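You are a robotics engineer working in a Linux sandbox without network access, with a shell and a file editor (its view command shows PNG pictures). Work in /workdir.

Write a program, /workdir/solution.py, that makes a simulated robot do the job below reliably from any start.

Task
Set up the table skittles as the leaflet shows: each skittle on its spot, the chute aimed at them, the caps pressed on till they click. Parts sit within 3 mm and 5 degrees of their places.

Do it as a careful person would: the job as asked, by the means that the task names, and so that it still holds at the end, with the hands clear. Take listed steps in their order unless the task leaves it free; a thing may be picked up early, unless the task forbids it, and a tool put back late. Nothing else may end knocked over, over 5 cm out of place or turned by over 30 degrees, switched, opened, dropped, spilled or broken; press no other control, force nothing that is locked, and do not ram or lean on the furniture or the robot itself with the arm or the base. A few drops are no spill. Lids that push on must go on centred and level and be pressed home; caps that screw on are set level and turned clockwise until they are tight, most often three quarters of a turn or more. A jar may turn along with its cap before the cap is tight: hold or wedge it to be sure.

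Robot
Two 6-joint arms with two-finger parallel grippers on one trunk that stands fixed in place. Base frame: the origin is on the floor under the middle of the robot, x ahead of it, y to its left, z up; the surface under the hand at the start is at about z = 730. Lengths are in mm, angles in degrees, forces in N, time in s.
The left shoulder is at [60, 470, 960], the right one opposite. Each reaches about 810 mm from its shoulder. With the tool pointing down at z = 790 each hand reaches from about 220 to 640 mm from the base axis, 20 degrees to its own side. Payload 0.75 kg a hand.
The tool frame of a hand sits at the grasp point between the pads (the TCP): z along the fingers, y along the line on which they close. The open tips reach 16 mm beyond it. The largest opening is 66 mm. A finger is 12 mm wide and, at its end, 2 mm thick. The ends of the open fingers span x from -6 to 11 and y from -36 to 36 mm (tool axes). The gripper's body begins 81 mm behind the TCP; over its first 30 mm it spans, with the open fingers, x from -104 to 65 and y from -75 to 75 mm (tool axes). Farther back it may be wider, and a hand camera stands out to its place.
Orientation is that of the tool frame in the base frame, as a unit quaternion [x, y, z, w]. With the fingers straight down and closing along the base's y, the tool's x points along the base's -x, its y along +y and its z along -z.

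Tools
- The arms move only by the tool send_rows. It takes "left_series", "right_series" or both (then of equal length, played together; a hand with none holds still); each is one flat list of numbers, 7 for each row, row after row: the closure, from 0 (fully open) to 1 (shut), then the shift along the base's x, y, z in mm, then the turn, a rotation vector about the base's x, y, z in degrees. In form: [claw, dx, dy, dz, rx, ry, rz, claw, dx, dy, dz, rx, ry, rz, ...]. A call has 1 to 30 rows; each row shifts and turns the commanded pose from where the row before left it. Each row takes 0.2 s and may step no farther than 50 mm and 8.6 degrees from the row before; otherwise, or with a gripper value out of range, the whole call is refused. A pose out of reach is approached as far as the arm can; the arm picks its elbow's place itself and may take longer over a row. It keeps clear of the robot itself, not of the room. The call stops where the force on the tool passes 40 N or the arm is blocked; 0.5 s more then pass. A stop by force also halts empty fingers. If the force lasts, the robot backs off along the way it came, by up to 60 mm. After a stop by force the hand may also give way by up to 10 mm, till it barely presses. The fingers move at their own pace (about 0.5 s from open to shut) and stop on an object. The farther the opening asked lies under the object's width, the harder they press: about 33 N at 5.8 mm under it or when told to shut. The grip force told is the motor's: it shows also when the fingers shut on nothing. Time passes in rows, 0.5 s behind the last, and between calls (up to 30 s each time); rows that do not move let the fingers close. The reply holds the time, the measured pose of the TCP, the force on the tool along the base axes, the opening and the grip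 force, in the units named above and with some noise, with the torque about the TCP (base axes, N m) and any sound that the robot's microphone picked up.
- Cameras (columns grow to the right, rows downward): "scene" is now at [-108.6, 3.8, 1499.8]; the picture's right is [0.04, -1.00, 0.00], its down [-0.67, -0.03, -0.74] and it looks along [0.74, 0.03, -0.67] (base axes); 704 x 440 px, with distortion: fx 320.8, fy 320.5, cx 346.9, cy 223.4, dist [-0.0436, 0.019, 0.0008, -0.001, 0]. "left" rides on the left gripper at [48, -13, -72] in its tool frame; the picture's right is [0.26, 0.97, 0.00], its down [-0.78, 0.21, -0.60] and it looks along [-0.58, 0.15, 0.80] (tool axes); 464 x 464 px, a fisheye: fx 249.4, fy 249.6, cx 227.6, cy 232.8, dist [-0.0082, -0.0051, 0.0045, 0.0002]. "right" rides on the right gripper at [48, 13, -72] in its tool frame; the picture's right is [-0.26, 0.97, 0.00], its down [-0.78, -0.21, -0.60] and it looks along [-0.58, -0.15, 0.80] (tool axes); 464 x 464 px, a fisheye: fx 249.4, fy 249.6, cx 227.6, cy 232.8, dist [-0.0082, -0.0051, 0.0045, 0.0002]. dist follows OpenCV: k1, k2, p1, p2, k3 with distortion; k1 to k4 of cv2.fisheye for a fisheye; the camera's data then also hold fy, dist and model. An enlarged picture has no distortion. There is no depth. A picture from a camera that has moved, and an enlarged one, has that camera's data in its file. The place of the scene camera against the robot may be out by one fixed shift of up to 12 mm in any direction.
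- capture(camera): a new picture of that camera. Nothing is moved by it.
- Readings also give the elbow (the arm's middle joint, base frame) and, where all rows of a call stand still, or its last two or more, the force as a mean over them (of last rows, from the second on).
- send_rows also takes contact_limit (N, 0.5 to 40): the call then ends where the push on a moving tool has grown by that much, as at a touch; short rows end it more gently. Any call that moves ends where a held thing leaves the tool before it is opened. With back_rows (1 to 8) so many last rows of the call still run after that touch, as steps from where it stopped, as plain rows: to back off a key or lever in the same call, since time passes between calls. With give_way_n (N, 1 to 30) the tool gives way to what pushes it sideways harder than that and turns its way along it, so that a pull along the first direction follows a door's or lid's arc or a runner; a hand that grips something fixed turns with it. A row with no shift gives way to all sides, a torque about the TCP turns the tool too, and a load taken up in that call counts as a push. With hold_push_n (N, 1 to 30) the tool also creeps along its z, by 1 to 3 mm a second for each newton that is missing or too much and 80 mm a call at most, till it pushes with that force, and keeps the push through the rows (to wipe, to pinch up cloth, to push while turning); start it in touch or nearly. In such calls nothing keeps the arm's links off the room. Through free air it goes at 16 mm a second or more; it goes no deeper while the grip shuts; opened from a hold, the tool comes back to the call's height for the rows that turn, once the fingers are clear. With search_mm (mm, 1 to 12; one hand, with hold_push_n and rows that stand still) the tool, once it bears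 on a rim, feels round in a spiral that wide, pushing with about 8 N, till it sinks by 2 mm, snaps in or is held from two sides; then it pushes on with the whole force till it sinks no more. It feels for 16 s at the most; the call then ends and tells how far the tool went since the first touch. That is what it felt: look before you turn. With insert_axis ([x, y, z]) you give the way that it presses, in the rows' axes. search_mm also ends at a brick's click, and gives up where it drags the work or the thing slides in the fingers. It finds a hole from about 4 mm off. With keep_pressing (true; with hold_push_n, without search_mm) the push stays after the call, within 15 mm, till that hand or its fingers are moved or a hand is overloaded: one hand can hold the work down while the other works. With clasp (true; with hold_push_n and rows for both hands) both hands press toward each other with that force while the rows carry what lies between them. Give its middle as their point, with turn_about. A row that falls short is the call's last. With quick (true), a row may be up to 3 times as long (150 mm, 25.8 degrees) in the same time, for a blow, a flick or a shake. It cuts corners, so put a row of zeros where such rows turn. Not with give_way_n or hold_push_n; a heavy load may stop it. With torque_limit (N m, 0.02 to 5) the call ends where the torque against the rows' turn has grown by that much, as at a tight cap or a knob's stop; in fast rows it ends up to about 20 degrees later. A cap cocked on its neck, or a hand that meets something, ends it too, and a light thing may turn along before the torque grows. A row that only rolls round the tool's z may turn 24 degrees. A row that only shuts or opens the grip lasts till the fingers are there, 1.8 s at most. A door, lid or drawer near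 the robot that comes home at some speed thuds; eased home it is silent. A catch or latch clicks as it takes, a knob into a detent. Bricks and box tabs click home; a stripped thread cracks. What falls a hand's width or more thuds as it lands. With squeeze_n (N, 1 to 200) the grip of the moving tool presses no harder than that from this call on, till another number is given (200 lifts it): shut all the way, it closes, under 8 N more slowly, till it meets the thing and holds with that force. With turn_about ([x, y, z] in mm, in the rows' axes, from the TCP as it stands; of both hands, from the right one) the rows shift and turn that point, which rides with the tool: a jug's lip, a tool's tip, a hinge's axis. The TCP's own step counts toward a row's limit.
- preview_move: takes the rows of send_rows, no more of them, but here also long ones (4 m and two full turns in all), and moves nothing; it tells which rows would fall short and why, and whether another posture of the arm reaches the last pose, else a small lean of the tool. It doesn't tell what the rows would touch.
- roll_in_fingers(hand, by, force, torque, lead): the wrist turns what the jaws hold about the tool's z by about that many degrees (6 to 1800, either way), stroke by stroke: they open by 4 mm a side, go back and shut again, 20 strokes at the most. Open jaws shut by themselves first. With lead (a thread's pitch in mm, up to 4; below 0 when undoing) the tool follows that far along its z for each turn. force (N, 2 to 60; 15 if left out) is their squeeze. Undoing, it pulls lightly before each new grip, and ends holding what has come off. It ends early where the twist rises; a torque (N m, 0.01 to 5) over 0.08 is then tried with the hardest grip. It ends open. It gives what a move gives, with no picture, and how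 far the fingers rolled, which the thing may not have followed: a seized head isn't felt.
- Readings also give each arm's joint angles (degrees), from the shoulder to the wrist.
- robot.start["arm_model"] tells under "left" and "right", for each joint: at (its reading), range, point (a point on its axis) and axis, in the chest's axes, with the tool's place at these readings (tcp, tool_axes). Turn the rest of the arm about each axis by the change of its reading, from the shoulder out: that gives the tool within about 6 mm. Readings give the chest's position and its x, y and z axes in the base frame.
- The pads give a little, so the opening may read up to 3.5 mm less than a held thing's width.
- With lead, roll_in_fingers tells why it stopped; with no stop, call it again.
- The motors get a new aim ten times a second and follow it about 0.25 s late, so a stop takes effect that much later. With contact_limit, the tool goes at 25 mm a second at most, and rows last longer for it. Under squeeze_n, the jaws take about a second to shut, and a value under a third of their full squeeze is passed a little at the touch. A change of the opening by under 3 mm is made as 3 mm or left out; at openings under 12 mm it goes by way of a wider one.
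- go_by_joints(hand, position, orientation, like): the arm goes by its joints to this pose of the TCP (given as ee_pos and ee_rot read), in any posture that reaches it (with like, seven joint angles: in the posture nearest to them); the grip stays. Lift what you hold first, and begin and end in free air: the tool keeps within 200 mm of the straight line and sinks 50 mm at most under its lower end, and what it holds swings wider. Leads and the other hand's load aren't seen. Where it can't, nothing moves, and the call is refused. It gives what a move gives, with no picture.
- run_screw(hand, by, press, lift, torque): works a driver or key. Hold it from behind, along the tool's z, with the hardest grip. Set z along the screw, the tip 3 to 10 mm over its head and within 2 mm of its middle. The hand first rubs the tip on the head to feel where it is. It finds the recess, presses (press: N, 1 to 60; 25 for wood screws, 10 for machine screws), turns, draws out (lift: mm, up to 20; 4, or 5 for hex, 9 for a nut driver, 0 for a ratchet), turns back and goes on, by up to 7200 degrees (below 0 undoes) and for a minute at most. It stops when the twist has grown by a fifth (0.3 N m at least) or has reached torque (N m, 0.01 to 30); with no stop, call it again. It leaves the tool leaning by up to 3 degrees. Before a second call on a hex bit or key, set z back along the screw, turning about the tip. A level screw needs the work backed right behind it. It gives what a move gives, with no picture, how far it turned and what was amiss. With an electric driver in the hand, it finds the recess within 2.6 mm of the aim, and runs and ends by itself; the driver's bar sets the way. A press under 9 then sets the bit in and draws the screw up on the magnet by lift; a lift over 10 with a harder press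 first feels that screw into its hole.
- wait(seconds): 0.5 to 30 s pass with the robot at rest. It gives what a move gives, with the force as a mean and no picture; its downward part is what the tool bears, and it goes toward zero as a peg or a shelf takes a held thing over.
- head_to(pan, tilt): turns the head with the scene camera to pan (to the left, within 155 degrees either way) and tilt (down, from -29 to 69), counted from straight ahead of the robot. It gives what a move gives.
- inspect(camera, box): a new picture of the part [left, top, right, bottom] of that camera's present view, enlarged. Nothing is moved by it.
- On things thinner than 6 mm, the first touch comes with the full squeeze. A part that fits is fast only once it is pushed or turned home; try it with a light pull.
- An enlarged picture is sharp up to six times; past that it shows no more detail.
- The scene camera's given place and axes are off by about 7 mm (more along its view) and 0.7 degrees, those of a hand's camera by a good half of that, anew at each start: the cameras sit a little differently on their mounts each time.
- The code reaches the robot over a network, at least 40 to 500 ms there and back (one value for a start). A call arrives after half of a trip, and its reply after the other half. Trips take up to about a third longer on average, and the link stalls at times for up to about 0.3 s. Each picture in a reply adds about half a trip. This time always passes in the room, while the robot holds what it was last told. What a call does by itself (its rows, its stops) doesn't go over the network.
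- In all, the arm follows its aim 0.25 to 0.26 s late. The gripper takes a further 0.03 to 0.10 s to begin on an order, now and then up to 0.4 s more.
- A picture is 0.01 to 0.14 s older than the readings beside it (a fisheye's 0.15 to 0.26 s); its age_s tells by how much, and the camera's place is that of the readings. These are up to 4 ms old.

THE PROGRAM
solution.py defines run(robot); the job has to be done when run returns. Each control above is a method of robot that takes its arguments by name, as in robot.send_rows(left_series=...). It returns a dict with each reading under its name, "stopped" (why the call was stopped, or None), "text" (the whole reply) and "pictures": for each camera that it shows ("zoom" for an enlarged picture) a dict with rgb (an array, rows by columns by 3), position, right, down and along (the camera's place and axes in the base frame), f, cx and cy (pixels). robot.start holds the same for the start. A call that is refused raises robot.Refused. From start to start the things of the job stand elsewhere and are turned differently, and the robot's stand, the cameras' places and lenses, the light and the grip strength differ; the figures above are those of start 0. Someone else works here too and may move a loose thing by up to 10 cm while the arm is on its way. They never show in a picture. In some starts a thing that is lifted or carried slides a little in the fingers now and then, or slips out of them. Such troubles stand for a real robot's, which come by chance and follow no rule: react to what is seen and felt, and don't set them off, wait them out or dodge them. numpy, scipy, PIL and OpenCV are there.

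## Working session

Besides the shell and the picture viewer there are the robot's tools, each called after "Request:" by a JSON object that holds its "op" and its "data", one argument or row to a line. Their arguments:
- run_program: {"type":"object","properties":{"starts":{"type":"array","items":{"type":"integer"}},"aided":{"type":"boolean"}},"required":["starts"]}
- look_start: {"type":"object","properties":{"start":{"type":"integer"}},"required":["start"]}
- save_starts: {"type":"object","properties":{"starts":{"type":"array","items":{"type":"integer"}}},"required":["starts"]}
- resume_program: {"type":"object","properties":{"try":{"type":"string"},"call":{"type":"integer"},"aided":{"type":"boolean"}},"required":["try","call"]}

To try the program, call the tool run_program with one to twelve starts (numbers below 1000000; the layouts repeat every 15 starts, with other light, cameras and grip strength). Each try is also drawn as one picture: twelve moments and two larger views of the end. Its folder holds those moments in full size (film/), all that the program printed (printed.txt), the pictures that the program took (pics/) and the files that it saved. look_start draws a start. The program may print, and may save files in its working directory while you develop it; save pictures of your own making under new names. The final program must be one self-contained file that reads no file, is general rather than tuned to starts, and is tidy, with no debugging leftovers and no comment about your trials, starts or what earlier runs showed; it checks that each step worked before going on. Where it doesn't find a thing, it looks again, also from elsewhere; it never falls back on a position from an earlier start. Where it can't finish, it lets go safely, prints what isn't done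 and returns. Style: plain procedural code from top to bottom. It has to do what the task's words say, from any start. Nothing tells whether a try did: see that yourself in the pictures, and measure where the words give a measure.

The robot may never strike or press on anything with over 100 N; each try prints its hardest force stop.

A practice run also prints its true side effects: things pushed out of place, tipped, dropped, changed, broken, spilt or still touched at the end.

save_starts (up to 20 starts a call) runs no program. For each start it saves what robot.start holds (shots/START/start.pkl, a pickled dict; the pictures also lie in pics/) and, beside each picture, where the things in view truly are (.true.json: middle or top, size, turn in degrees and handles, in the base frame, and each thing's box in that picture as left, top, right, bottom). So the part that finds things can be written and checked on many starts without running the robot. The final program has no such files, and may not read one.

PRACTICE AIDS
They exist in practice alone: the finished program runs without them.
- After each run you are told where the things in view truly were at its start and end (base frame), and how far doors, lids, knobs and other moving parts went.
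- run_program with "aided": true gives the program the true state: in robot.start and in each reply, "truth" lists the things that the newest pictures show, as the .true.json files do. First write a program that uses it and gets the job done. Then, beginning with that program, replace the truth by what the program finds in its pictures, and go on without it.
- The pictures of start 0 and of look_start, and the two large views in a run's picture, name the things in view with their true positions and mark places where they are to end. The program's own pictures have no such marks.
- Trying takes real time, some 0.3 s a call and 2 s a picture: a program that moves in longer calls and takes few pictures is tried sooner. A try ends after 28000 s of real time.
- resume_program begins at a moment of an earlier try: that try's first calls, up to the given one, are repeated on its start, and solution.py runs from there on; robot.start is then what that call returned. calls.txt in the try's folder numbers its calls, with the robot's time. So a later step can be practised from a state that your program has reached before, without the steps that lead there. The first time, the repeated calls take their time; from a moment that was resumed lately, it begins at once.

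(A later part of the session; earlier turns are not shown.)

```bash
cd /workdir; cat src/p5* src/p6*
```

```text
# ---------------------------------------------------------------- finding the things

ROWS, COLUMNS, CORNER = 180, 340, np.array([180.0, -680.0])
PLACES = lattice(CORNER[0] + 4 * np.arange(ROWS), CORNER[1] + 4 * np.arange(COLUMNS), [TABLE])
STANDING = (4, 4, 0.7, 0.4, 0.4, 4)


def mosaic(left, right):
    """Joins two enlarged pictures that lie side by side."""
    scale = left['f'] / right['f']
    shift = (left['cx'] - scale * right['cx'], left['cy'] - scale * right['cy'])
    rows, columns = left['rgb'].shape[:2]
    size = (int(shift[0] + scale * columns), rows)
    rgb = cv2.warpAffine(right['rgb'], np.c_[np.eye(2) * scale, shift], size, borderMode=cv2.BORDER_REPLICATE)
    seam = int(shift[0] + columns) // 2
    rgb[:, :seam] = left['rgb'][:, :seam]
    return {**left, 'rgb': rgb}


def bodies(world, but=None):
    return [(BOARD, world['board'])] + [(KINDS[part['kind']]['shape'], part['T'])
                                        for part in world['parts'] if part is not but]


def new_part(kind, T, slot=None):
    """A known part. It is `hidden` if only a hand's camera has seen it, and `fast` once it has clicked home."""
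    return {'kind': kind, 'T': T, 'slot': slot, 'hidden': False, 'fast': False}


def middle_of(part):
    return put(part['T'], KINDS[part['kind']]['shape']['middle'])


def refute(world, part):
    """Forgets a part. It then takes a better fit to find one like it in that place."""
    world['parts'] = [other for other in world['parts'] if other is not part]
    world['refuted'].append((part['kind'], middle_of(part)))


def fallen(part):
    return part['kind'] != 'ball' and lean(part['T']) > 0.3


def over_board(world, points):
    return (abs(put(inv(world['board']), points)[..., :2]) < BOARD['high'][:2]).all(-1)


def ground_under(world, point):
    return np.array([*point[:2], DECK if over_board(world, point) else TABLE])


def has_colour(view, points, colour):
    P = put(inv(view['T']), points)
    return in_view(view, P) & (likeness(sample(view['rgb'], pixels(view, P)), colour) > 0.4)


def cells(points):
    """Groups of points that lie near each other."""
    keys = points[:, 0] // 90 * 100 + points[:, 1] // 90
    return [points[keys == key] for key in np.unique(keys)]


def best_board(view, diamonds, sigmas, turns):
    """The board's best fit, given guesses for the pose of its diamond."""
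    fits = []
    for guess in diamonds:
        T = fit(view, DIAMOND, guess, sigmas, [], 10)['T']
        for turn in turns:
            fits.append(fit(view, BOARD, T @ frame(R=rot(2, turn)) @ frame(-SPOTS[0]), sigmas, [], 8))
    return max(fits, key=lambda found: found['count'], default=None)


def search_board(view):
    spots = PLACES + (DECK - TABLE) * UP
    spots = spots[has_colour(view, spots, COLOUR['red'])]
    around = np.mean([has_colour(view, spots + 20 * d, COLOUR['green']) for d in ring(6)], 0)
    guesses = []
    for group in cells(spots[around > 0.4]):
        for yaw in np.arange(0, 90, 4) * DEG:
            poses = frame(group, rot(2, yaw))
            scores = sweep(view, DIAMOND, poses, 3)
            guesses.append((scores.max(), poses[scores.argmax()]))
    guesses = [T for _, T in sorted(guesses, key=lambda guess: -guess[0])[:2]]
    return best_board(view, guesses, (10, 10, 10, 1, 1, 5), np.arange(4) * np.pi / 2)


def candidates(view, world, kind, rest, places, taken):
    """Poses at which a part of this kind may rest, the likeliest first."""
    shape = KINDS[kind]['shape']
    middles = places + 0.7 * put(rest, shape['middle'])
    free = sample(taken, pixels(view, put(inv(view['T']), middles))) == 0
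    places = places[free & has_colour(view, middles, shape['colour'])]
    if KINDS[kind]['round'] and abs(rest[2, 2]) > 0.99:
        yaws = [0]
    else:
        yaws = np.arange(0, np.pi if len(KINDS[kind]['turns']) == 2 else 2 * np.pi, 5 / shape['radius'])
    guesses = []
    for group in cells(places):
        for yaw in yaws:
            poses = frame(group, rot(2, yaw)) @ rest
            scores = sweep(view, shape, poses, 2.2, taken)
            guesses += zip(scores[scores > 0.33], poses[scores > 0.33])
    return [T for _, T in sorted(guesses, key=lambda guess: -guess[0])]


def inner_points(shape, T, scales):
    return put(T, np.vstack([corners.mean(0) + s * (corners - corners.mean(0)) for corners in shape['corners'] for s in scales]))


def shows_colour(view, shape, T, others):
    """Whether what is in sight of a part at T has the part's colour."""
    to_camera, points = inv(view['T']), inner_points(shape, T, (0.5, 0.75))
    P = put(to_camera, points)
    seen = in_view(view, P) & ~blocked(P, [(other, to_camera @ pose) for other, pose in others], 0.5)
    return has_colour(view, points[seen], shape['colour']).sum() >= 0.25 * seen.sum()


def overlaps(others, shape, T):
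    """Whether a part at T would lie inside one of the other bodies."""
    points = inner_points(shape, T, (0.1, 0.35, 0.6, 0.8))
    return any(((put(inv(pose), points) @ planes[:, :3].T + planes[:, 3]).max(1) < 0).any()
               for other, pose in others for planes in other['solids'])


def lies_loose(view, world, shape, T):
    """Whether the table or known things show around the foot of a part at T."""
    seen_at = inv(view['T']) @ T
    P, out = across(outline(shape, seen_at), seen_at)
    uv = pixels(view, P + 4 * out)[np.argsort(put(view['T'], P)[:, 2])]
    uv = uv[sample(silhouettes(view, [(shape, T)]), uv) == 0]
    uv = uv[:len(uv) // 2 + 1]
    known = sample(silhouettes(view, bodies(world)), uv) > 0
    return np.sum(known | (likeness(sample(view['rgb'], uv), COLOUR['table']) > 0.3)) > 0.8 * len(uv)


def missing(world, kind):
    return KINDS[kind]['count'] - sum(part['kind'] == kind for part in world['parts'])


def search_parts(view, world, kind, rest, places, screens, least):
    """Adds the parts of this kind that rest so at these places and show at least that share of their outline."""
    shape, tried = KINDS[kind]['shape'], []
    nudges = frame(lattice(np.arange(-24.0, 25, 2), [0], [0]))
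    for T in candidates(view, world, kind, rest, places, silhouettes(view, [*bodies(world)[1:], *screens])):
        middle, others = put(T, shape['middle']), [*bodies(world), *screens]
        if not missing(world, kind) or len(tried) > 30:
            break
        if any(norm(middle - other) < 0.3 * shape['radius'] + 4 for other in tried) or overlaps(others, shape, T):
            continue
        tried.append(middle)
        found = fit(view, shape, T, STANDING, others, 6)
        if not KINDS[kind]['round']:
            poses = found['T'] @ nudges
            found = fit(view, shape, poses[sweep(view, shape, poses, 1.5).argmax()], STANDING, others, 5)
        doubts = sum(name == kind and norm(middle - place) < 10 for name, place in world['refuted'])
        doubts += kind == 'pale skittle' and over_board(world, middle)  # the wood's marks may look like one
        if found['share'] < least + 0.12 * doubts - 0.18 * (kind == 'cap') or found['sight'] < 0.35:
            continue
        if overlaps(others, shape, found['T']) or not shows_colour(view, shape, found['T'], others):
            continue
        if not KINDS[kind]['round'] or lies_loose(view, world, shape, found['T']):
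            world['parts'].append(new_part(kind, found['T']))


def search_missing(view, world, region, passes, screens=()):
    """Seeks the missing parts, on the table before on the board. A pass is a way to rest and the least share."""
    aboard = over_board(world, region)
    for way, least in passes:
        for places in (region[~aboard], region[aboard] + (DECK - TABLE) * UP):
            known = None
            while known != len(world['parts']) and len(places):
                known = len(world['parts'])
                for kind, about in KINDS.items():
                    if way < len(about['rests']) and missing(world, kind):
                        search_parts(view, world, kind, about['rests'][way], places, screens, least)


def search_close(view, world, fingers, middle):
    """Seeks the missing parts around a point with a hand's camera, whose word then counts over the scene camera's."""
    known, refuted = len(world['parts']), world['refuted']
    world['refuted'] = []
    passes = [(way, least) for least in (0.9, 0.8) for way in range(4)]
    search_missing(view, world, PLACES[norm((PLACES - middle)[:, :2]) < 170], passes, [fingers])
    world['refuted'] = refuted
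    for part in world['parts'][known:]:
        part['hidden'] = True


def square(size):
    return np.ones((size, size), np.uint8)


def clutter(view, world):
    """How high unknown things may stand at each place, and where the table's top lies."""
    rgb = cv2.GaussianBlur(view['rgb'], (0, 0), 1.2)
    table = (likeness(rgb, COLOUR['table']) > 0.3).astype(np.uint8)
    _, labels, sizes, _ = cv2.connectedComponentsWithStats(cv2.erode(table, square(9)))
    widest = (labels == 1 + sizes[1:, 4].argmax()).astype(np.uint8)
    top = cv2.fillConvexPoly(np.zeros_like(table), cv2.convexHull(cv2.findNonZero(widest)), 1)
    known = cv2.dilate(silhouettes(view, bodies(world)), square(9))
    unknown = cv2.morphologyEx((1 - table) * (1 - known), cv2.MORPH_OPEN, square(4))
    unknown = cv2.morphologyEx(unknown, cv2.MORPH_CLOSE, square(5))
    labels = cv2.connectedComponents(unknown)[1]
    white = np.bincount(labels.ravel(), likeness(rgb, COLOUR['white']).ravel() > 0.3)
    paper = ((white > 0.4 * np.bincount(labels.ravel())) & (white > 2000))[labels] * unknown

    feet = pixels(view, put(inv(view['T']), PLACES))
    standing = np.flatnonzero(sample(unknown * top, feet))
    heights = np.zeros(len(PLACES), np.float32)
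    for height in range(5, 300, 5):
        heights[standing] = height
        uv = pixels(view, put(inv(view['T']), PLACES[standing] + height * UP))
        standing = standing[sample(unknown, np.maximum(uv, 0)) > 0]
    heights, leans_back = heights.reshape(ROWS, -1), sample(paper, feet).reshape(ROWS, -1) > 0
    for i in range(1, ROWS):
        heights[i] = np.where(leans_back[i], np.minimum(heights[i], heights[i - 1] + 11), heights[i])
    return heights, sample(top, feet).reshape(ROWS, -1)


# ---------------------------------------------------------------- planning

CELLS = lattice(CORNER[0] - 1 + 2 * np.arange(2 * ROWS), CORNER[1] - 1 + 2 * np.arange(2 * COLUMNS)).reshape(2 * ROWS, -1, 2)
BERTHS = ((2, np.inf), (6, 2.0), (12, 0.7), (22, 0.25))  # what it costs to come this near to a thing
TIPS = np.array([0, -14, 14, -22, 22, -30, 30]) * DEG
RELAY = 3.0
PLINTH = (205, 850)  # how far ahead and how high the robot's own body reaches


def cell_of(points):
    index = ((points[..., :2] - CELLS[0, 0]) / 2 + 0.5).astype(int)
    return np.clip(index[..., 0], 0, 2 * ROWS - 1), np.clip(index[..., 1], 0, 2 * COLUMNS - 1)


def raised(heights, things):
    """The height map with these bodies in it."""
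    heights = heights.copy()
    for shape, T in things:
        for planes, corners in zip(shape['solids'], shape['corners']):
            rows, columns = cell_of(put(T, corners))
            patch = np.s_[rows.min():rows.max() + 1, columns.min():columns.max() + 1]
            normals = planes[:, :3] @ T[:3, :3].T
            slant = np.where(abs(normals[:, 2]) < 1e-6, 1e-6, normals[:, 2])
            z = (normals @ T[:3, 3] - planes[:, 3] - CELLS[patch] @ normals[:, :2].T) / slant
            top, bottom = np.where(slant > 0, z, np.inf).min(-1), np.where(slant < 0, z, -np.inf).max(-1)
            heights[patch] = np.maximum(heights[patch], np.where(top > bottom, top, 0))
    return heights


def widened(heights, berth):
    return cv2.dilate(heights, cv2.getStructuringElement(cv2.MORPH_ELLIPSE, (berth + 1, berth + 1)))


def space_of(world, but=None):
    """Height maps of all things, widened by each berth."""
    heights = raised(TABLE + world['clutter'].repeat(2, 0).repeat(2, 1), bodies(world, but))
    heights[CELLS[..., 0] < PLINTH[0]] = PLINTH[1]
    return [widened(heights, berth) for berth, _ in BERTHS]


def hand_cost(arm, poses, points, space):
    """How awkward these tool poses are; infinite where the hand cannot come straight down to them."""
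    q = joints_for(arm, poses)
    able = reachable(arm, q) & reachable(arm, joints_for(arm, shifted(poses, 90 * UP))) & (poses[:, 2, 2] < -0.55)
    q, T, costs = q[able], poses[able], np.full(len(poses), np.inf)
    tilt, slant = np.arccos(np.minimum(-T[:, 2, 2], 1)), np.arccos(T[:, 2, :3] @ unit(arm['mount'][:3, 3]))
    cost = 0.4 * (tilt / (35 * DEG)) ** 2 + 0.6 * (slant / (60 * DEG)) ** 2
    cost += (np.maximum(50 * DEG - q[:, 2], 0) / (25 * DEG)) ** 2
    cost += 0.05 * np.maximum(np.maximum(LIMITS[0] - q, q - LIMITS[1])[:, 3:].max(1) / DEG + 12, 0)
    skin = put(T, points)
    cell = cell_of(skin)
    for (berth, price), heights in zip(BERTHS, space):
        headroom = np.minimum(berth, 1.5 + 0.2 * (16 - points[:, 2]))
        cost[(skin[..., 2] - headroom < heights[cell]).any(1)] += price
    costs[able] = cost
    return costs


def options(arm, kind, T, holds, space, tips=(0,)):
    """For each grip on a part at T, the least cost and the tool pose that has it.

    A bar that is out of reach from above can be gripped askew; it then tips into line with the closing fingers.
    """
    about = KINDS[kind]
    pivots = frame(put(holds, [(PAD, 0, 8)])[:, 0])
    rolls = frame(R=rot(0, tips))[:, None, None]
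    poses = (T @ about['turns'][:, None] @ pivots @ rolls @ inv(pivots) @ holds).reshape(-1, len(holds), 4, 4)
    costs = np.full(poses.shape[:2], np.inf)
    space = [raised(space[0], [(about['shape'], T)]), *space[1:]]
    for i, jaws in enumerate(about['jaws']):
        slope = np.tile(abs((T @ about['turns'])[:, 2, 1 + i]), len(tips))[:, None] + np.zeros(len(holds))
        fitting = (slope < (0.3 if about['round'] else 0.12)) & [jaws_for(kind, hold) is jaws for hold in holds]
        costs[fitting] = hand_cost(arm, poses[fitting], jaws['hand'], space) + 3 * slope[fitting]
    costs += np.repeat([0.6 * bool(tip) + (tip / (30 * DEG)) ** 2 for tip in tips], len(about['turns']))[:, None]
    return costs.min(0), poses[costs.argmin(0), np.arange(len(holds))]


def grip_prices(kind):
    """Grips far from a part's balance point cost more, and so do those that hide a skittle from the camera."""
    about = KINDS[kind]
    points = put(about['grips'], [(PAD, 0, 8)])[:, 0]
    return ((points[:, 0] - about['balance']) / 75) ** 2 + 0.6 * (points[:, 2] < about['shape']['high'][2] - 45) * about['round']


def stations(world, kind, rests, space):
    """Poses on bare, level ground at which a part can be set down: most between the arms, some before each."""
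    about, found = KINDS[kind], []
    places = lattice(np.arange(250.0, 640, 15), np.arange(-405.0, 406, 15), [TABLE])
    places += np.outer(over_board(world, places), (DECK - TABLE) * UP)
    between = np.maximum(*[norm(places - shoulder(hand)) for hand in SIDE])
    before = [norm(places - (380, 300 * side, TABLE)) for side in SIDE.values()]
    hollows = -widened(-space[0] * (CELLS[..., 0] > 235) * world['top'].repeat(2, 0).repeat(2, 1), 16)
    for rest in rests:
        corners = put(rest, np.vstack(about['shape']['corners']))
        low, high = corners.min(0), corners.max(0)
        footprint = lattice(*[np.linspace(low[i], high[i], 2 + int((high[i] - low[i]) / 12)) for i in (0, 1)], [0])
        upright = rest[2, 2] > 0.99
        yaws = np.arange(0, 2 * np.pi / (len(about['turns']) if upright else 1) - 0.01, 30 * DEG)
        for yaw in yaws:
            poses = frame(places, rot(2, yaw))
            cell = cell_of(put(poses, footprint))
            free = ((space[3][cell] < places[:, 2:] + 1) & (hollows[cell] > places[:, 2:] - 1)).all(1)
            free &= upright | (places[:, 2] == TABLE)
            for distances in [between] * 7 + before * 2 if len(yaws) == 1 else [between] * 2 + before:
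                if free.any():
                    best = np.where(free, distances, np.inf).argmin()
                    found.append(poses[best] @ rest)
                    free &= norm(places - places[best]) > 60
    return found


def plan(arms, world, part, target, space):
    """The cheapest way to bring a part to the target, or to any station if that is None.

    Gives its cost and its first leg: the arm, the tool pose at which it grips, the grip, and where it sets the part.
    """
    kind = part['kind']
    about = KINDS[kind]
    prices = grip_prices(kind) + world['variety'] * np.random.random(len(about['grips']))
    tips = TIPS if lean(part['T']) < 0.1 and not about['round'] else (0,)
    starts = [options(arm, kind, part['T'], about['grips'], space, tips) for arm in arms.values()]
    if kind == 'ball':
        starts = [(0 * prices + costs.min(), poses[[costs.argmin()] * len(prices)]) for costs, poses in starts]
    first = np.concatenate([costs + prices for costs, _ in starts])
    if not np.isfinite(first).any():
        return np.inf, None

    def costs_at(T):
        return np.concatenate([options(arm, kind, T, about['grips'], space)[0] for arm in arms.values()])

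    stops, costs, to_go = [], np.zeros((0, len(first))), np.zeros(0)
    if target is not None:
        stops, costs, to_go = [target], costs_at(target)[None], np.zeros(1)
    if target is None or not (first + costs).min() <= first.min() + costs.min() + RELAY:
        rests = about['rests'] if fallen(part) else about['rests'][:1]
        spare = stations(world, kind, rests, space)
        stops, costs = stops + spare, np.vstack([costs, *map(costs_at, spare)])
        to_go = np.r_[to_go, np.full(len(spare), 0 if target is None else np.inf)]
        for _ in range(4):
            arrival = (costs + to_go[:, None]).min(0, initial=np.inf)
            to_go = np.minimum(to_go, RELAY + (costs + np.tile(prices, 2) + arrival).min(1))
    totals = first + costs + to_go[:, None]
    if not np.isfinite(totals).any():
        return np.inf, None
    stop, grip = np.unravel_index(totals.argmin(), totals.shape)
    side, grip = divmod(grip, len(prices))
    arm, hold = list(arms.values())[side], about['grips'][grip]
    end = options(arm, kind, stops[stop], hold[None], space)[1][0]
    return totals.min(), {'arm': arm, 'start': starts[side][1][grip], 'hold': hold, 'to': end @ inv(hold),
                          'arrives': target is not None and stop == 0}


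def wanted_for(world, slot):
    """The loose parts that may move next for a slot, each with its target: the slot, or None to get it out of the way."""
    target, shape = world['board'] @ slot['T'], KINDS[slot['kind']]['shape']
    loose = sorted((part for part in world['parts'] if not part['slot']), key=lambda part: norm(middle_of(part) - target[:3, 3]))
    in_the_way = [part for part in loose if overlaps([(shape, target)], KINDS[part['kind']]['shape'], part['T'])
                  or fallen(part) and over_board(world, middle_of(part))]
    if in_the_way:
        return [(part, target if len(in_the_way) == 1 and part['kind'] == slot['kind'] else None) for part in in_the_way]
    return [(part, target) for part in loose if part['kind'] == slot['kind']]


def choose(arms, world, wanted):
    """The part to move next, its first leg and its target. That may be a neighbour that hems a wanted part in."""
    best = (np.inf, None, None, None)
    for part, target in wanted:
        cost, leg = plan(arms, world, part, target, space_of(world, part))
        best = min(best, (cost, part, leg, target), key=lambda choice: choice[0])
        if best[0] < 1.5 + RELAY:
            return best[1:]
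    for part, target in wanted[:2]:
        middle, room = middle_of(part), KINDS[part['kind']]['shape']['radius'] + 110
        near = sorted((other for other in world['parts'] if other is not part and norm(middle_of(other) - middle) < room
                       and not (other['slot'] and other['slot']['entry'])), key=lambda other: norm(middle_of(other) - middle))
        elsewhere = {**world, 'top': world['top'] * (norm(PLACES - middle) > room + 30).reshape(ROWS, -1)}
        for group in [[other] for other in near[:3]] + [near[:count + 1] for count in range(1, len(near))]:
            cost = RELAY * sum(1 + 3 * bool(other['slot']) for other in group)
            if cost + RELAY < best[0]:
                cleared = {**world, 'parts': [rest for rest in world['parts'] if all(rest is not other for other in group)]}
                cost += plan(arms, cleared, part, target, space_of(cleared, part))[0]
                for other in group if cost < best[0] else []:
                    extra, leg = plan(arms, elsewhere, other, None, space_of(world, other))
                    best = min(best, (cost + extra, other, leg, None), key=lambda choice: choice[0])
    return best[1:]


def route(arm, T, space):
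    """Joint angles from where the arm is, up and over all things to above T, and how high above T they end."""
    points = hand_points(66 * (1 - arm['claw']))
    if arm['load']:
        points = np.vstack([points, put(arm['load']['held'], KINDS[arm['load']['kind']]['shape']['edges'][:, :3])])
    A = tool_pose(arm, arm['goal'])
    heights = [max(TABLE + 120 - put(end, points)[:, 2].min(), least) for end, least in ((A, 0), (T, 15))]
    up, down = column(arm, A, heights[0]), column(arm, T, heights[1])
    halfway = tool_pose(arm, (up[-1] + down[-1]) / 2)
    inward, best = unit((shoulder(arm['hand']) - halfway[:3, 3]) * [1, 1, 0]), (-np.inf, [])
    for higher, nearer in sorted(lattice([0, 40, 80, 140], [0, 50, 110]), key=sum):
        via = joints_for(arm, shifted(halfway, higher * UP + nearer * inward))
        if reachable(arm, via):
            skin = put(tool_pose(arm, np.vstack([np.linspace(up[-1], via, 16), np.linspace(via, down[-1], 16)])), points)
            cell = cell_of(skin)
            merit = sum(min((skin[..., 2] - layer[cell]).min(), 20) for layer in space[1:])
            best = max(best, (merit, [via]), key=lambda choice: choice[0])
    return up[1:] + best[1], heights[1]


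def travel(robot, arm, T, space):
    approach, height = route(arm, T, space)
    lower(robot, arm, T, height, approach, 0.8)
```

```bash
cd /workdir; cat src/p7* src/p9*; cat build.sh dev/hooks.py dev/sum.sh dev/show.sh
```

```text
# ---------------------------------------------------------------- surveying and calibrating

def scene_view(robot, world):
    view = mosaic(*[view_of(robot.inspect(camera='scene', box=box)['pictures']['zoom']) for box in world['boxes']])
    return {**view, 'T': world['level'] @ view['T']}


def levelled(board):
    return frame((*board[:2, 3], DECK), rot(2, heading(board)))


def new_world(robot):
    """Turns the head to the table and finds the board, whose top then serves as the level."""
    for tilt in (48, 44, 52):
        robot.head_to(pan=0, tilt=tilt)
        view = view_of(robot.capture(camera='scene')['pictures']['scene'])
        uv = pixels(view, put(inv(view['T']), [(200, 540, TABLE), (200, -600, TABLE), (840, 0, TABLE + 70)]))
        (left, bottom), (right, _), (_, top) = np.clip(uv, 0, np.array(view['rgb'].shape[1::-1]) - 1).astype(int).tolist()
        middle = (left + right) // 2
        world = {'boxes': ([left, top, middle + 4, bottom], [middle - 4, top, right, bottom]),
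                 'level': np.eye(4), 'parts': [], 'refuted': [], 'tries': [], 'lost': None, 'variety': 0.0}
        found = search_board(scene_view(robot, world))
        if found and found['share'] > 0.6:
            return {**world, 'board': levelled(found['T']), 'level': levelled(found['T']) @ inv(found['T'])}
    raise Trouble('the board was not found')


def settled(world, kind, T):
    """The resting pose that is nearest to a fitted one."""
    about = KINDS[kind]
    middle = put(T, about['shape']['middle'])
    alike = T @ about['turns']
    nearness = alike[:, 2, :3] @ np.array(about['rests'])[:, 2, :3].T
    turn, way = np.unravel_index(nearness.argmax(), nearness.shape)
    T, rest = alike[turn], about['rests'][way]
    axis = 0 if abs(rest[2, 0]) < 0.5 else 2
    yaw = np.arctan2(T[1, axis], T[0, axis]) - np.arctan2(rest[1, axis], rest[0, axis])
    return frame(ground_under(world, middle), rot(2, yaw)) @ rest


def astray(kind, A, B):
    """How far a part's marks at the pose A lie to the side of those at B, and how far above."""
    gaps = put(A, KINDS[kind]['marks']) - put(B, KINDS[kind]['marks'])
    return norm(gaps[:, :2]).max(), gaps[:, 2].max()


def occupant(world, slot):
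    return next((part for part in world['parts'] if part['slot'] is slot), None)


def pinned_poses(world, kind):
    """The slots on pins for this kind, each with the poses that a part can have there."""
    turns = KINDS[kind]['turns'][:1 if KINDS[kind]['round'] else 2]
    return [(slot, world['board'] @ slot['T'] @ turn) for slot in SLOTS if slot['kind'] == kind and slot['entry'] for turn in turns]


def search_pins(view, world):
    """Adds the missing parts that sit on their pins."""
    for kind, about in KINDS.items():
        for slot, T in pinned_poses(world, kind):
            if id(slot) in world['tries'] and missing(world, kind) and not occupant(world, slot):
                found = fit(view, about['shape'], T, (1, 1, 0.5, 0.3, 0.3, 1), bodies(world), 3)
                if (found['share'] > 0.72 and astray(kind, found['T'], T)[0] < 2.6
                        and shows_colour(view, about['shape'], T, bodies(world))):
                    world['parts'].append(new_part(kind, found['T'], slot))


def survey(robot, world):
    """Follows the board and the known parts in the scene camera, and seeks the others."""
    view = scene_view(robot, world)
    found = fit(view, BOARD, world['board'], STANDING, bodies(world)[1:], 8)
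    if found['share'] < 0.62:
        found = max(found, search_board(view) or found, key=lambda choice: choice['share'])
    board = levelled(found['T'])
    for part in world['parts']:
        if over_board(world, middle_of(part)):
            part['T'] = board @ inv(world['board']) @ part['T']
    world['board'], kept = board, []
    for part in world['parts']:
        found = fit(view, KINDS[part['kind']]['shape'], part['T'], STANDING, bodies(world, part), 5)
        stays = part['slot'] and found['share'] > 0.4 and astray(part['kind'], found['T'], part['T'])[0] < 3
        if stays or found['sight'] < 0.3 or part['hidden'] or part['fast']:
            kept.append(part)
        elif found['share'] > 0.65 and not any(astray(part['kind'], found['T'], T)[0] < 3 and abs(T - found['T'])[2, 3] < 3
                                               for _, T in pinned_poses(world, part['kind'])):
            part.update(T=settled(world, part['kind'], found['T']), slot=None)
            kept.append(part)
    world['parts'] = kept
    search_pins(view, world)
    search_missing(view, world, PLACES, ((0, 0.88), (0, 0.74), (1, 0.74), (2, 0.74), (3, 0.74)))
    world['clutter'], world['top'] = clutter(view, world)


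def viewpoints(arm, world, space, aim, scatter):
    """Tool poses well clear of all things, from which the hand's camera looks at about this point."""
    rng, count = np.random.default_rng(0), 3000
    azimuth, tilt, roll = rng.uniform((-np.pi, 0, -np.pi), (np.pi, 0.75, np.pi), (count, 3)).T
    R = rot(2, azimuth) @ rot(1, tilt) @ DOWN @ rot(2, roll)
    back = arm['mount'][:3, 3] + np.outer(rng.uniform(220, 420, count), arm['mount'][:3, 2])
    poses = frame(aim + rng.uniform(-1, 1, (count, 1)) * scatter - (R @ back[..., None])[..., 0], R)
    q, p = joints_for(arm, poses), poses[:, :3, 3]
    poses = poses[reachable(arm, q) & (q[:, 2] > 45 * DEG) & (q[:, 4] > 25 * DEG) & (abs(q[:, 5]) < 160 * DEG)
                  & (p[:, 2] > TABLE + 155) & (p[:, 2] < TABLE + 240) & (p[:, 0] > 240) & (abs(p[:, 1]) < 400)]
    skin = put(poses, hand_points(66)[::3])
    return poses[(skin[..., 2] - 40 > widened(space[3], 36)[cell_of(skin)]).all(1)]


def sight_board(view, world, fingers, wide):
    """The board as a hand's camera sees it. A wide search turns the camera about till the diamond fits."""
    guess, sigmas = world['board'], (10, 10, 10, 3, 3, 3)
    if wide:
        swings = np.arange(-15, 15, 0.6) * DEG
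        turns = Rotation.from_rotvec(lattice(swings, swings, np.arange(-9, 10, 3) * DEG)).as_matrix()
        poses = view['T'] @ frame(R=turns) @ inv(view['T']) @ guess @ frame(SPOTS[0])
        guess = best_board(view, [poses[sweep(view, DIAMOND, poses, 3).argmax()]], sigmas, [0])['T']
    others = [(shape, guess @ inv(world['board']) @ T) for shape, T in bodies(world)[1:]]
    return fit(view, BOARD, guess, sigmas, [*others, fingers], 12, view['T'][:3, 3])


def fit_arm(arm, sightings, board):
    """Sets the errors of the arm's foot, joints and tool so that all sightings show the board in one place."""
    sigmas = np.r_[15, 15, 4, np.array([0.7, 0.7, 1.5, 4, 4, 4, 4, 4, 4]) * DEG, 1.5, 1.5, 1.5, np.full(3, 0.7 * DEG)]
    centre = frame(board[:3, 3])

    def errors(x):
        arm.update(base=centre @ twist((x * sigmas)[:6]) @ inv(centre), offsets=(x * sigmas)[6:12], tool=twist((x * sigmas)[12:]))
        return np.concatenate([x] + [weight @ untwist(inv(tool_pose(arm, q) @ arm['mount'] @ seen) @ board)
                                     for q, seen, weight in sightings])

    errors(least_squares(errors, np.zeros(18), loss='soft_l1', f_scale=2.5).x)


def calibrate(robot, arm, world):
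    """Looks at the board from poses that differ in all joints, to learn where the hand truly is."""
    space, sightings, visited = space_of(world), [], [arm['q']]
    while len(sightings) < 10 and len(visited) < 18:
        wide = len(sightings) < 3
        aim, scatter = put(world['board'], SPOTS[0] * wide), world['board'][:3, 0] * 170 * (not wide)
        poses = viewpoints(arm, world, space, aim, scatter)
        gaps = norm((joints_for(arm, poses)[:, None] - visited) * [2, 2, 1.5, 1, 1, 0.5]).min(1)
        travel(robot, arm, poses[gaps.argmax() if sightings else norm(poses[:, :3, 3] - aim).argmin()], space)
        view, fingers = look(robot, arm)
        visited.append(arm['q'])
        found = sight_board(view, world, fingers, wide)
        if found['share'] > 0.55 and found['count'] > 70:
            seen = inv(view['T']) @ found['T']
            doubt = np.linalg.inv(found['info']) + spread((0.6, 0.6, 0.6, 0.15, 0.15, 0.15), inv(seen))
            sightings.append((arm['q'], seen, np.linalg.cholesky(np.linalg.inv(doubt)).T))
            fit_arm(arm, sightings, world['board'])
    if len(sightings) < 6:
        raise Trouble(f"the {arm['hand']} hand's camera does not find the board")


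def park(robot, arm, world):
    """Takes the arm out of the scene camera's way."""
    q = backward(arm['hand'], PARKING[arm['hand']])
    if abs(arm['goal'] - q).max() > 6 * DEG:
        glide(robot, arm, [*route(arm, tool_pose(arm, q), space_of(world))[0], q])
        anchor(robot, arm)


def look_around(robot, arms, world, kind):
    """Seeks the parts that the scene camera misses with the hands' cameras."""
    for hand, arm in arms.items():
        space = space_of(world)
        for aim in lattice([330, 500, 670], SIDE[hand] * np.array([60, 250, 440]), [TABLE]):
            poses = viewpoints(arm, world, space, aim, np.zeros(3))
            if len(poses) and missing(world, kind):
                travel(robot, arm, poses[(poses @ arm['mount'])[:, 2, 2].argmin()], space)
                view, fingers = look(robot, arm)
                search_close(view, world, fingers, aim)
        park(robot, arm, world)


# ---------------------------------------------------------------- the job

TRIES = 10


def attempt(step, robot, *arguments):
    """Runs a step, and tells whether it worked."""
    try:
        step(robot, *arguments)
    except (Trouble, robot.Refused) as trouble:
        print(trouble)
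        return False
    return True


def open_slots(world):
    """The slots not yet done, in the leaflet's order: the near rail before the far one, else the far slots first."""
    def order(slot):
        place = (world['board'] @ slot['T'])[:3, 3]
        return slot['step'], place[0] if slot['kind'] == 'rail' else -min(norm(place - shoulder(hand)) for hand in SIDE)

    def done(slot):
        return occupant(world, slot) and (slot['kind'] != 'cap' or occupant(world, slot)['fast'])

    return sorted((slot for slot in SLOTS if not done(slot)), key=order)


def fill(robot, arms, world, slot):
    """One try at a slot."""
    if occupant(world, slot):
        return press_again(robot, arms, world, occupant(world, slot))
    if world['lost'] and missing(world, world['lost']) or not wanted_for(world, slot):
        look_around(robot, arms, world, world['lost'] or slot['kind'])
    wanted, world['lost'] = wanted_for(world, slot), None
    world['taken'], leg, target = choose(arms, world, wanted)
    if not leg:
        for part, _ in wanted:
            refute(world, part)
        raise Trouble(f"no {slot['kind']} is within reach")
    move(robot, arms, world, world['taken'], leg, target, slot)


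def clear_hands(robot, arms, world):
    """Whatever has gone wrong, the hands end empty and out of the way."""
    for arm in arms.values():
        if arm['load'] and not arm['snapped']:
            attempt(put_aside, robot, arm, world, world['taken'])
        attempt(let_go, robot, arm)
        if not attempt(park, robot, arm, world) and not attempt(park, robot, arm, world):
            attempt(anchor, robot, arm)


def work(robot, arms, world):
    """Fills the slots one after the other, with a new survey before each try."""
    tries = world['tries']
    while True:
        slots = open_slots(world)
        railless = any(slot['kind'] == 'rail' for slot in slots)
        slots = [slot for slot in slots if tries.count(id(slot)) < TRIES and not (railless and slot['kind'] == 'cap')]
        if not slots:
            break
        slot = slots[0]
        world.update(variety=min(0.5 * tries.count(id(slot)), 1.5), taken=occupant(world, slot))
        tries.append(id(slot))
        for arm in arms.values():
            arm['snapped'] = False
        attempt(fill, robot, arms, world, slot)
        clear_hands(robot, arms, world)
        if slot['kind'] == 'cap' and world['taken'] and any(arm['snapped'] for arm in arms.values()):
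            world['taken'].update(T=world['board'] @ slot['T'], slot=slot, fast=True)
        survey(robot, world)
        if world['taken'] and all(part is not world['taken'] for part in world['parts']):
            world['lost'] = world['taken']['kind']
    undone = [slot['kind'] for slot in open_slots(world)]
    print('not done: ' + ', '.join(undone) if undone else 'the skittles are set up')


def run(robot):
    arms = {hand: new_arm(robot.start, hand) for hand in SIDE}
    try:
        for arm in arms.values():
            anchor(robot, arm)
        world = new_world(robot)
    except (Trouble, robot.Refused) as trouble:
        return print(f'nothing is set up: {trouble}')
    survey(robot, world)
    for arm in arms.values():
        for _ in range(3):
            board = world['board']
            calibrated = attempt(calibrate, robot, arm, world)
            clear_hands(robot, arms, world)
            survey(robot, world)
            if calibrated and norm(put(board, RAIL_PINS) - put(world['board'], RAIL_PINS)).max() < 2.5:
                break
        else:
            return print(f"nothing is set up: the {arm['hand']} hand's true place is not known")
    work(robot, arms, world)
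#!/bin/sh
cd /workdir && cat src/p[1-9]_*.py > solution.py && if [ -n "$1" ]; then cat dev/hooks.py >> solution.py; fi; if [ -n "$2" ]; then cat $2 >> solution.py; fi; python -m py_compile solution.py && wc -l solution.py


import os, pickle, time
np.set_printoptions(suppress=True, linewidth=200, precision=1)
DBG = dict(bad=0, n=0, t=0, view=None, items=[], log=open('log.txt', 'w'), state=[], tag='')
def log(*a): print('%4d %5.0f' % (DBG['n'], DBG['t']), *a, file=DBG['log'], flush=True)
def shape_name(s):
    return next((k for k, a in KINDS.items() if a['shape'] is s), 'board' if s is BOARD else 'other')
def flush_view():
    if DBG['view'] is not None and DBG['items']:
        v = DBG['view']; DBG['state'].append((DBG['vn'], v['T'], DBG['items']))
    DBG['view'] = None; DBG['items'] = []
class Spy:
    def __init__(s, robot): s.robot = robot; s.start = robot.start; s.Refused = robot.Refused
    def __getattr__(s, name):
        def call(**kw):
            if DBG['bad'] > 20: raise SystemExit('too many troubles')
            r = getattr(s.robot, name)(**kw); DBG['n'] += 1; DBG['t'] = r.get('time_s', DBG['t']); DBG['reply'] = r
            if r.get('truth'): DBG['truth'] = r['truth']
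            extra = [l for l in r['text'].split('\n') if not l.startswith(('time_s', 'left_', 'right_', 'chest', 'head', 'left joints', 'right joints', 'stops so far'))]
            if name == 'send_rows' and (extra or r['stopped']): log('   TEXT', extra, r['stopped'])
            return r
        return call
def wrap(name, before=None, after=None):
    f = globals()[name]
    def g(*a, **k):
        if before: before(*a, **k)
        r = f(*a, **k)
        if after: after(r, *a, **k)
        return r
    globals()[name] = g
def _look(r, robot, arm): flush_view(); DBG['view'] = r[0]; DBG['vn'] = DBG['n']; DBG['items'] = [('fingers', arm['opening'], inv(r[0]['T']) @ r[1][1])]
wrap('look', after=_look)
def _scene(r, robot, world): flush_view()
wrap('scene_view', after=_scene)
def _track(r, view, shape, T0, prior, others, reach):
    if DBG['view'] is not None and not DBG.get('mute'):
        d = put(r['T'], shape['middle']) - put(T0, shape['middle']); R = view['T'][:3, :3]
        a = R @ r['T'][:3, :3] @ untwist(inv(T0) @ r['T'])[3:] / DEG
        DBG['items'].append((shape_name(shape), T0, r['T']))
        log('   fit', shape_name(shape), 'share %.2f sight %.2f n %.0f' % (r['share'], r['sight'], r['count']), R @ d, a)
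wrap('track', after=_track)
wrap('search_missing', lambda *a: DBG.update(mute=True), lambda *a: DBG.update(mute=False))
def _lower(r, robot, arm, T, height, *a, **k):
    A = tool_pose(arm, arm['q'])
    log('   lower %.0f' % height, 'miss', A[:3, 3] - T[:3, 3], 'rot %.1f' % (norm(untwist(inv(A) @ T)[3:]) / DEG), 'F', arm['force'])
wrap('lower', after=_lower)
wrap('set_fingers', after=lambda r, robot, arm, o: log('   fingers', o, arm['opening'], 'F', arm['force']))
def _pick(robot, world, part, leg):
    T = leg['start']; DBG['hold'] = leg['hold']
    log('PICK', part['kind'], leg['arm']['hand'], middle_of(part), 'hold', leg['hold'][:3, 3], 'tilt %.0f tip %.0f' % (np.arccos(-T[2, 2]) / DEG, np.arcsin(T[2, 1]) / DEG), 'q', (joints_for(leg['arm'], T) / DEG).round(), '->', leg['to'][:3, 3], leg['arrives'])
wrap('pick', _pick)
def _load(r, view, fingers, arm):
    P = frame((PAD, 0, 8)); d = untwist(inv(P) @ arm['load']['held'] @ DBG['hold'] @ P); log('   in hand', d[:3], d[3:] / DEG, 'open', arm['opening'])
wrap('see_load', after=_load)
def _placed(r, robot, arm, world, part, to, slot, space):
    log('PLACED', part['kind'], (inv(world['board']) @ part['T'])[:3, 3] - slot['T'][:3, 3], 'yaw %.1f' % (untwist(inv(to) @ part['T'])[5] / DEG))
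wrap('put_in', lambda robot, arm, world, part, to, *a: log('PUT q', (joints_for(arm, to @ inv(arm['load']['held'])) / DEG).round()), _placed)
wrap('set_down', lambda *a: log('SET'))
wrap('release', lambda robot, arm, to: log('   release', np.array(astray(arm['load']['kind'], load_pose(arm), to)), 'F', arm['force']))
def _bear(r, robot, arm, T, push):
    A = tool_pose(arm, arm['q']); log('   bear', push, 'miss', A[:3, 3] - T[:3, 3], 'at', arm['load'] and load_pose(arm)[:3, 3] - DBG['aim'][:3, 3], 'F', arm['force'])
DBG['aim'] = np.eye(4)
wrap('bear', after=_bear)
wrap('thread', lambda robot, arm, world, part, to, aim, entry: DBG.update(aim=aim))
wrap('press_home', lambda robot, arm, T: (DBG.update(aim=T), log('POKE')))
wrap('see_place', after=lambda r, robot, arm, *a: log('   seen', (load_pose(arm) - r)[:3, 3]))
wrap('sink', after=lambda r, *a: log('   sink', np.array(r)))
wrap('look_around', lambda *a: log('LOOKAROUND'))
def _fit_arm(r, arm, sightings, board):
    e = np.array([untwist(inv(frame(tool_pose(arm, q)[:3, 3])) @ tool_pose(arm, q) @ arm['mount'] @ s @ inv(board) @ frame(tool_pose(arm, q)[:3, 3])) for q, s, w in sightings])
    DBG.setdefault('cal', {})[arm['hand']] = (sightings, board, {k: v for k, v in arm.items()})
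    if len(sightings) in (6, 10): log('CAL', arm['hand'], arm['offsets'] / DEG, 'base', put(arm['base'], board[:3, 3]) - board[:3, 3], untwist(arm['base'])[3:] / DEG, 'tool', arm['tool'][:3, 3], 'res', norm(e[:, :3]), (norm(e[:, 3:]) / DEG).round(2).max())
wrap('fit_arm', after=_fit_arm)
def _survey(r, robot, world):
    log('SURVEY', world['board'][:2, 3], '%.1f' % (heading(world['board']) / DEG), 'missing', [k for k in KINDS if missing(world, k)], 'fallen', [p['kind'] for p in world['parts'] if lean(p['T']) > 0.3 and p['kind'] != 'ball'], 'filled', sum(bool(p['slot']) for p in world['parts']))
    DBG['state'].append((DBG['n'], 'world', pickle.dumps({**world, 'clutter': None, 'top': None})))
wrap('survey', after=_survey)
_print = print
def print(*a, **k):
    if 'file' not in k: log('PRINT', *a); DBG['bad'] += 1
    _print(*a, **k)
_run = run
def run(robot):
    try: _run(Spy(robot))
    finally:
        flush_view(); pickle.dump((DBG['state'], DBG.get('cal')), open('state.pkl', 'wb'))
#!/bin/sh
# short summary of a run's log
for d in runs/$1*; do echo "== $d"; grep -E "PICK|PLACED|PRINT|TEXT|POKE|LOOKAR" $d/log.txt | sed -E 's/ hold \[[^]]*\]//; s/ -> \[[^]]*\]//; s/ +/ /g; s/\.( |\])/\1/g; s/pale skittle/ps/' | cut -c1-${2:-130}; done
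#!/bin/sh
awk -v a=$2 -v b=$3 '$1>=a && $1<=b' runs/$1/log.txt | sed -E 's/ +/ /g; s/pale skittle/ps/; s/^ //; s/\[ /[/g; s/ \]/]/g' | cut -c1-${4:-130}
```

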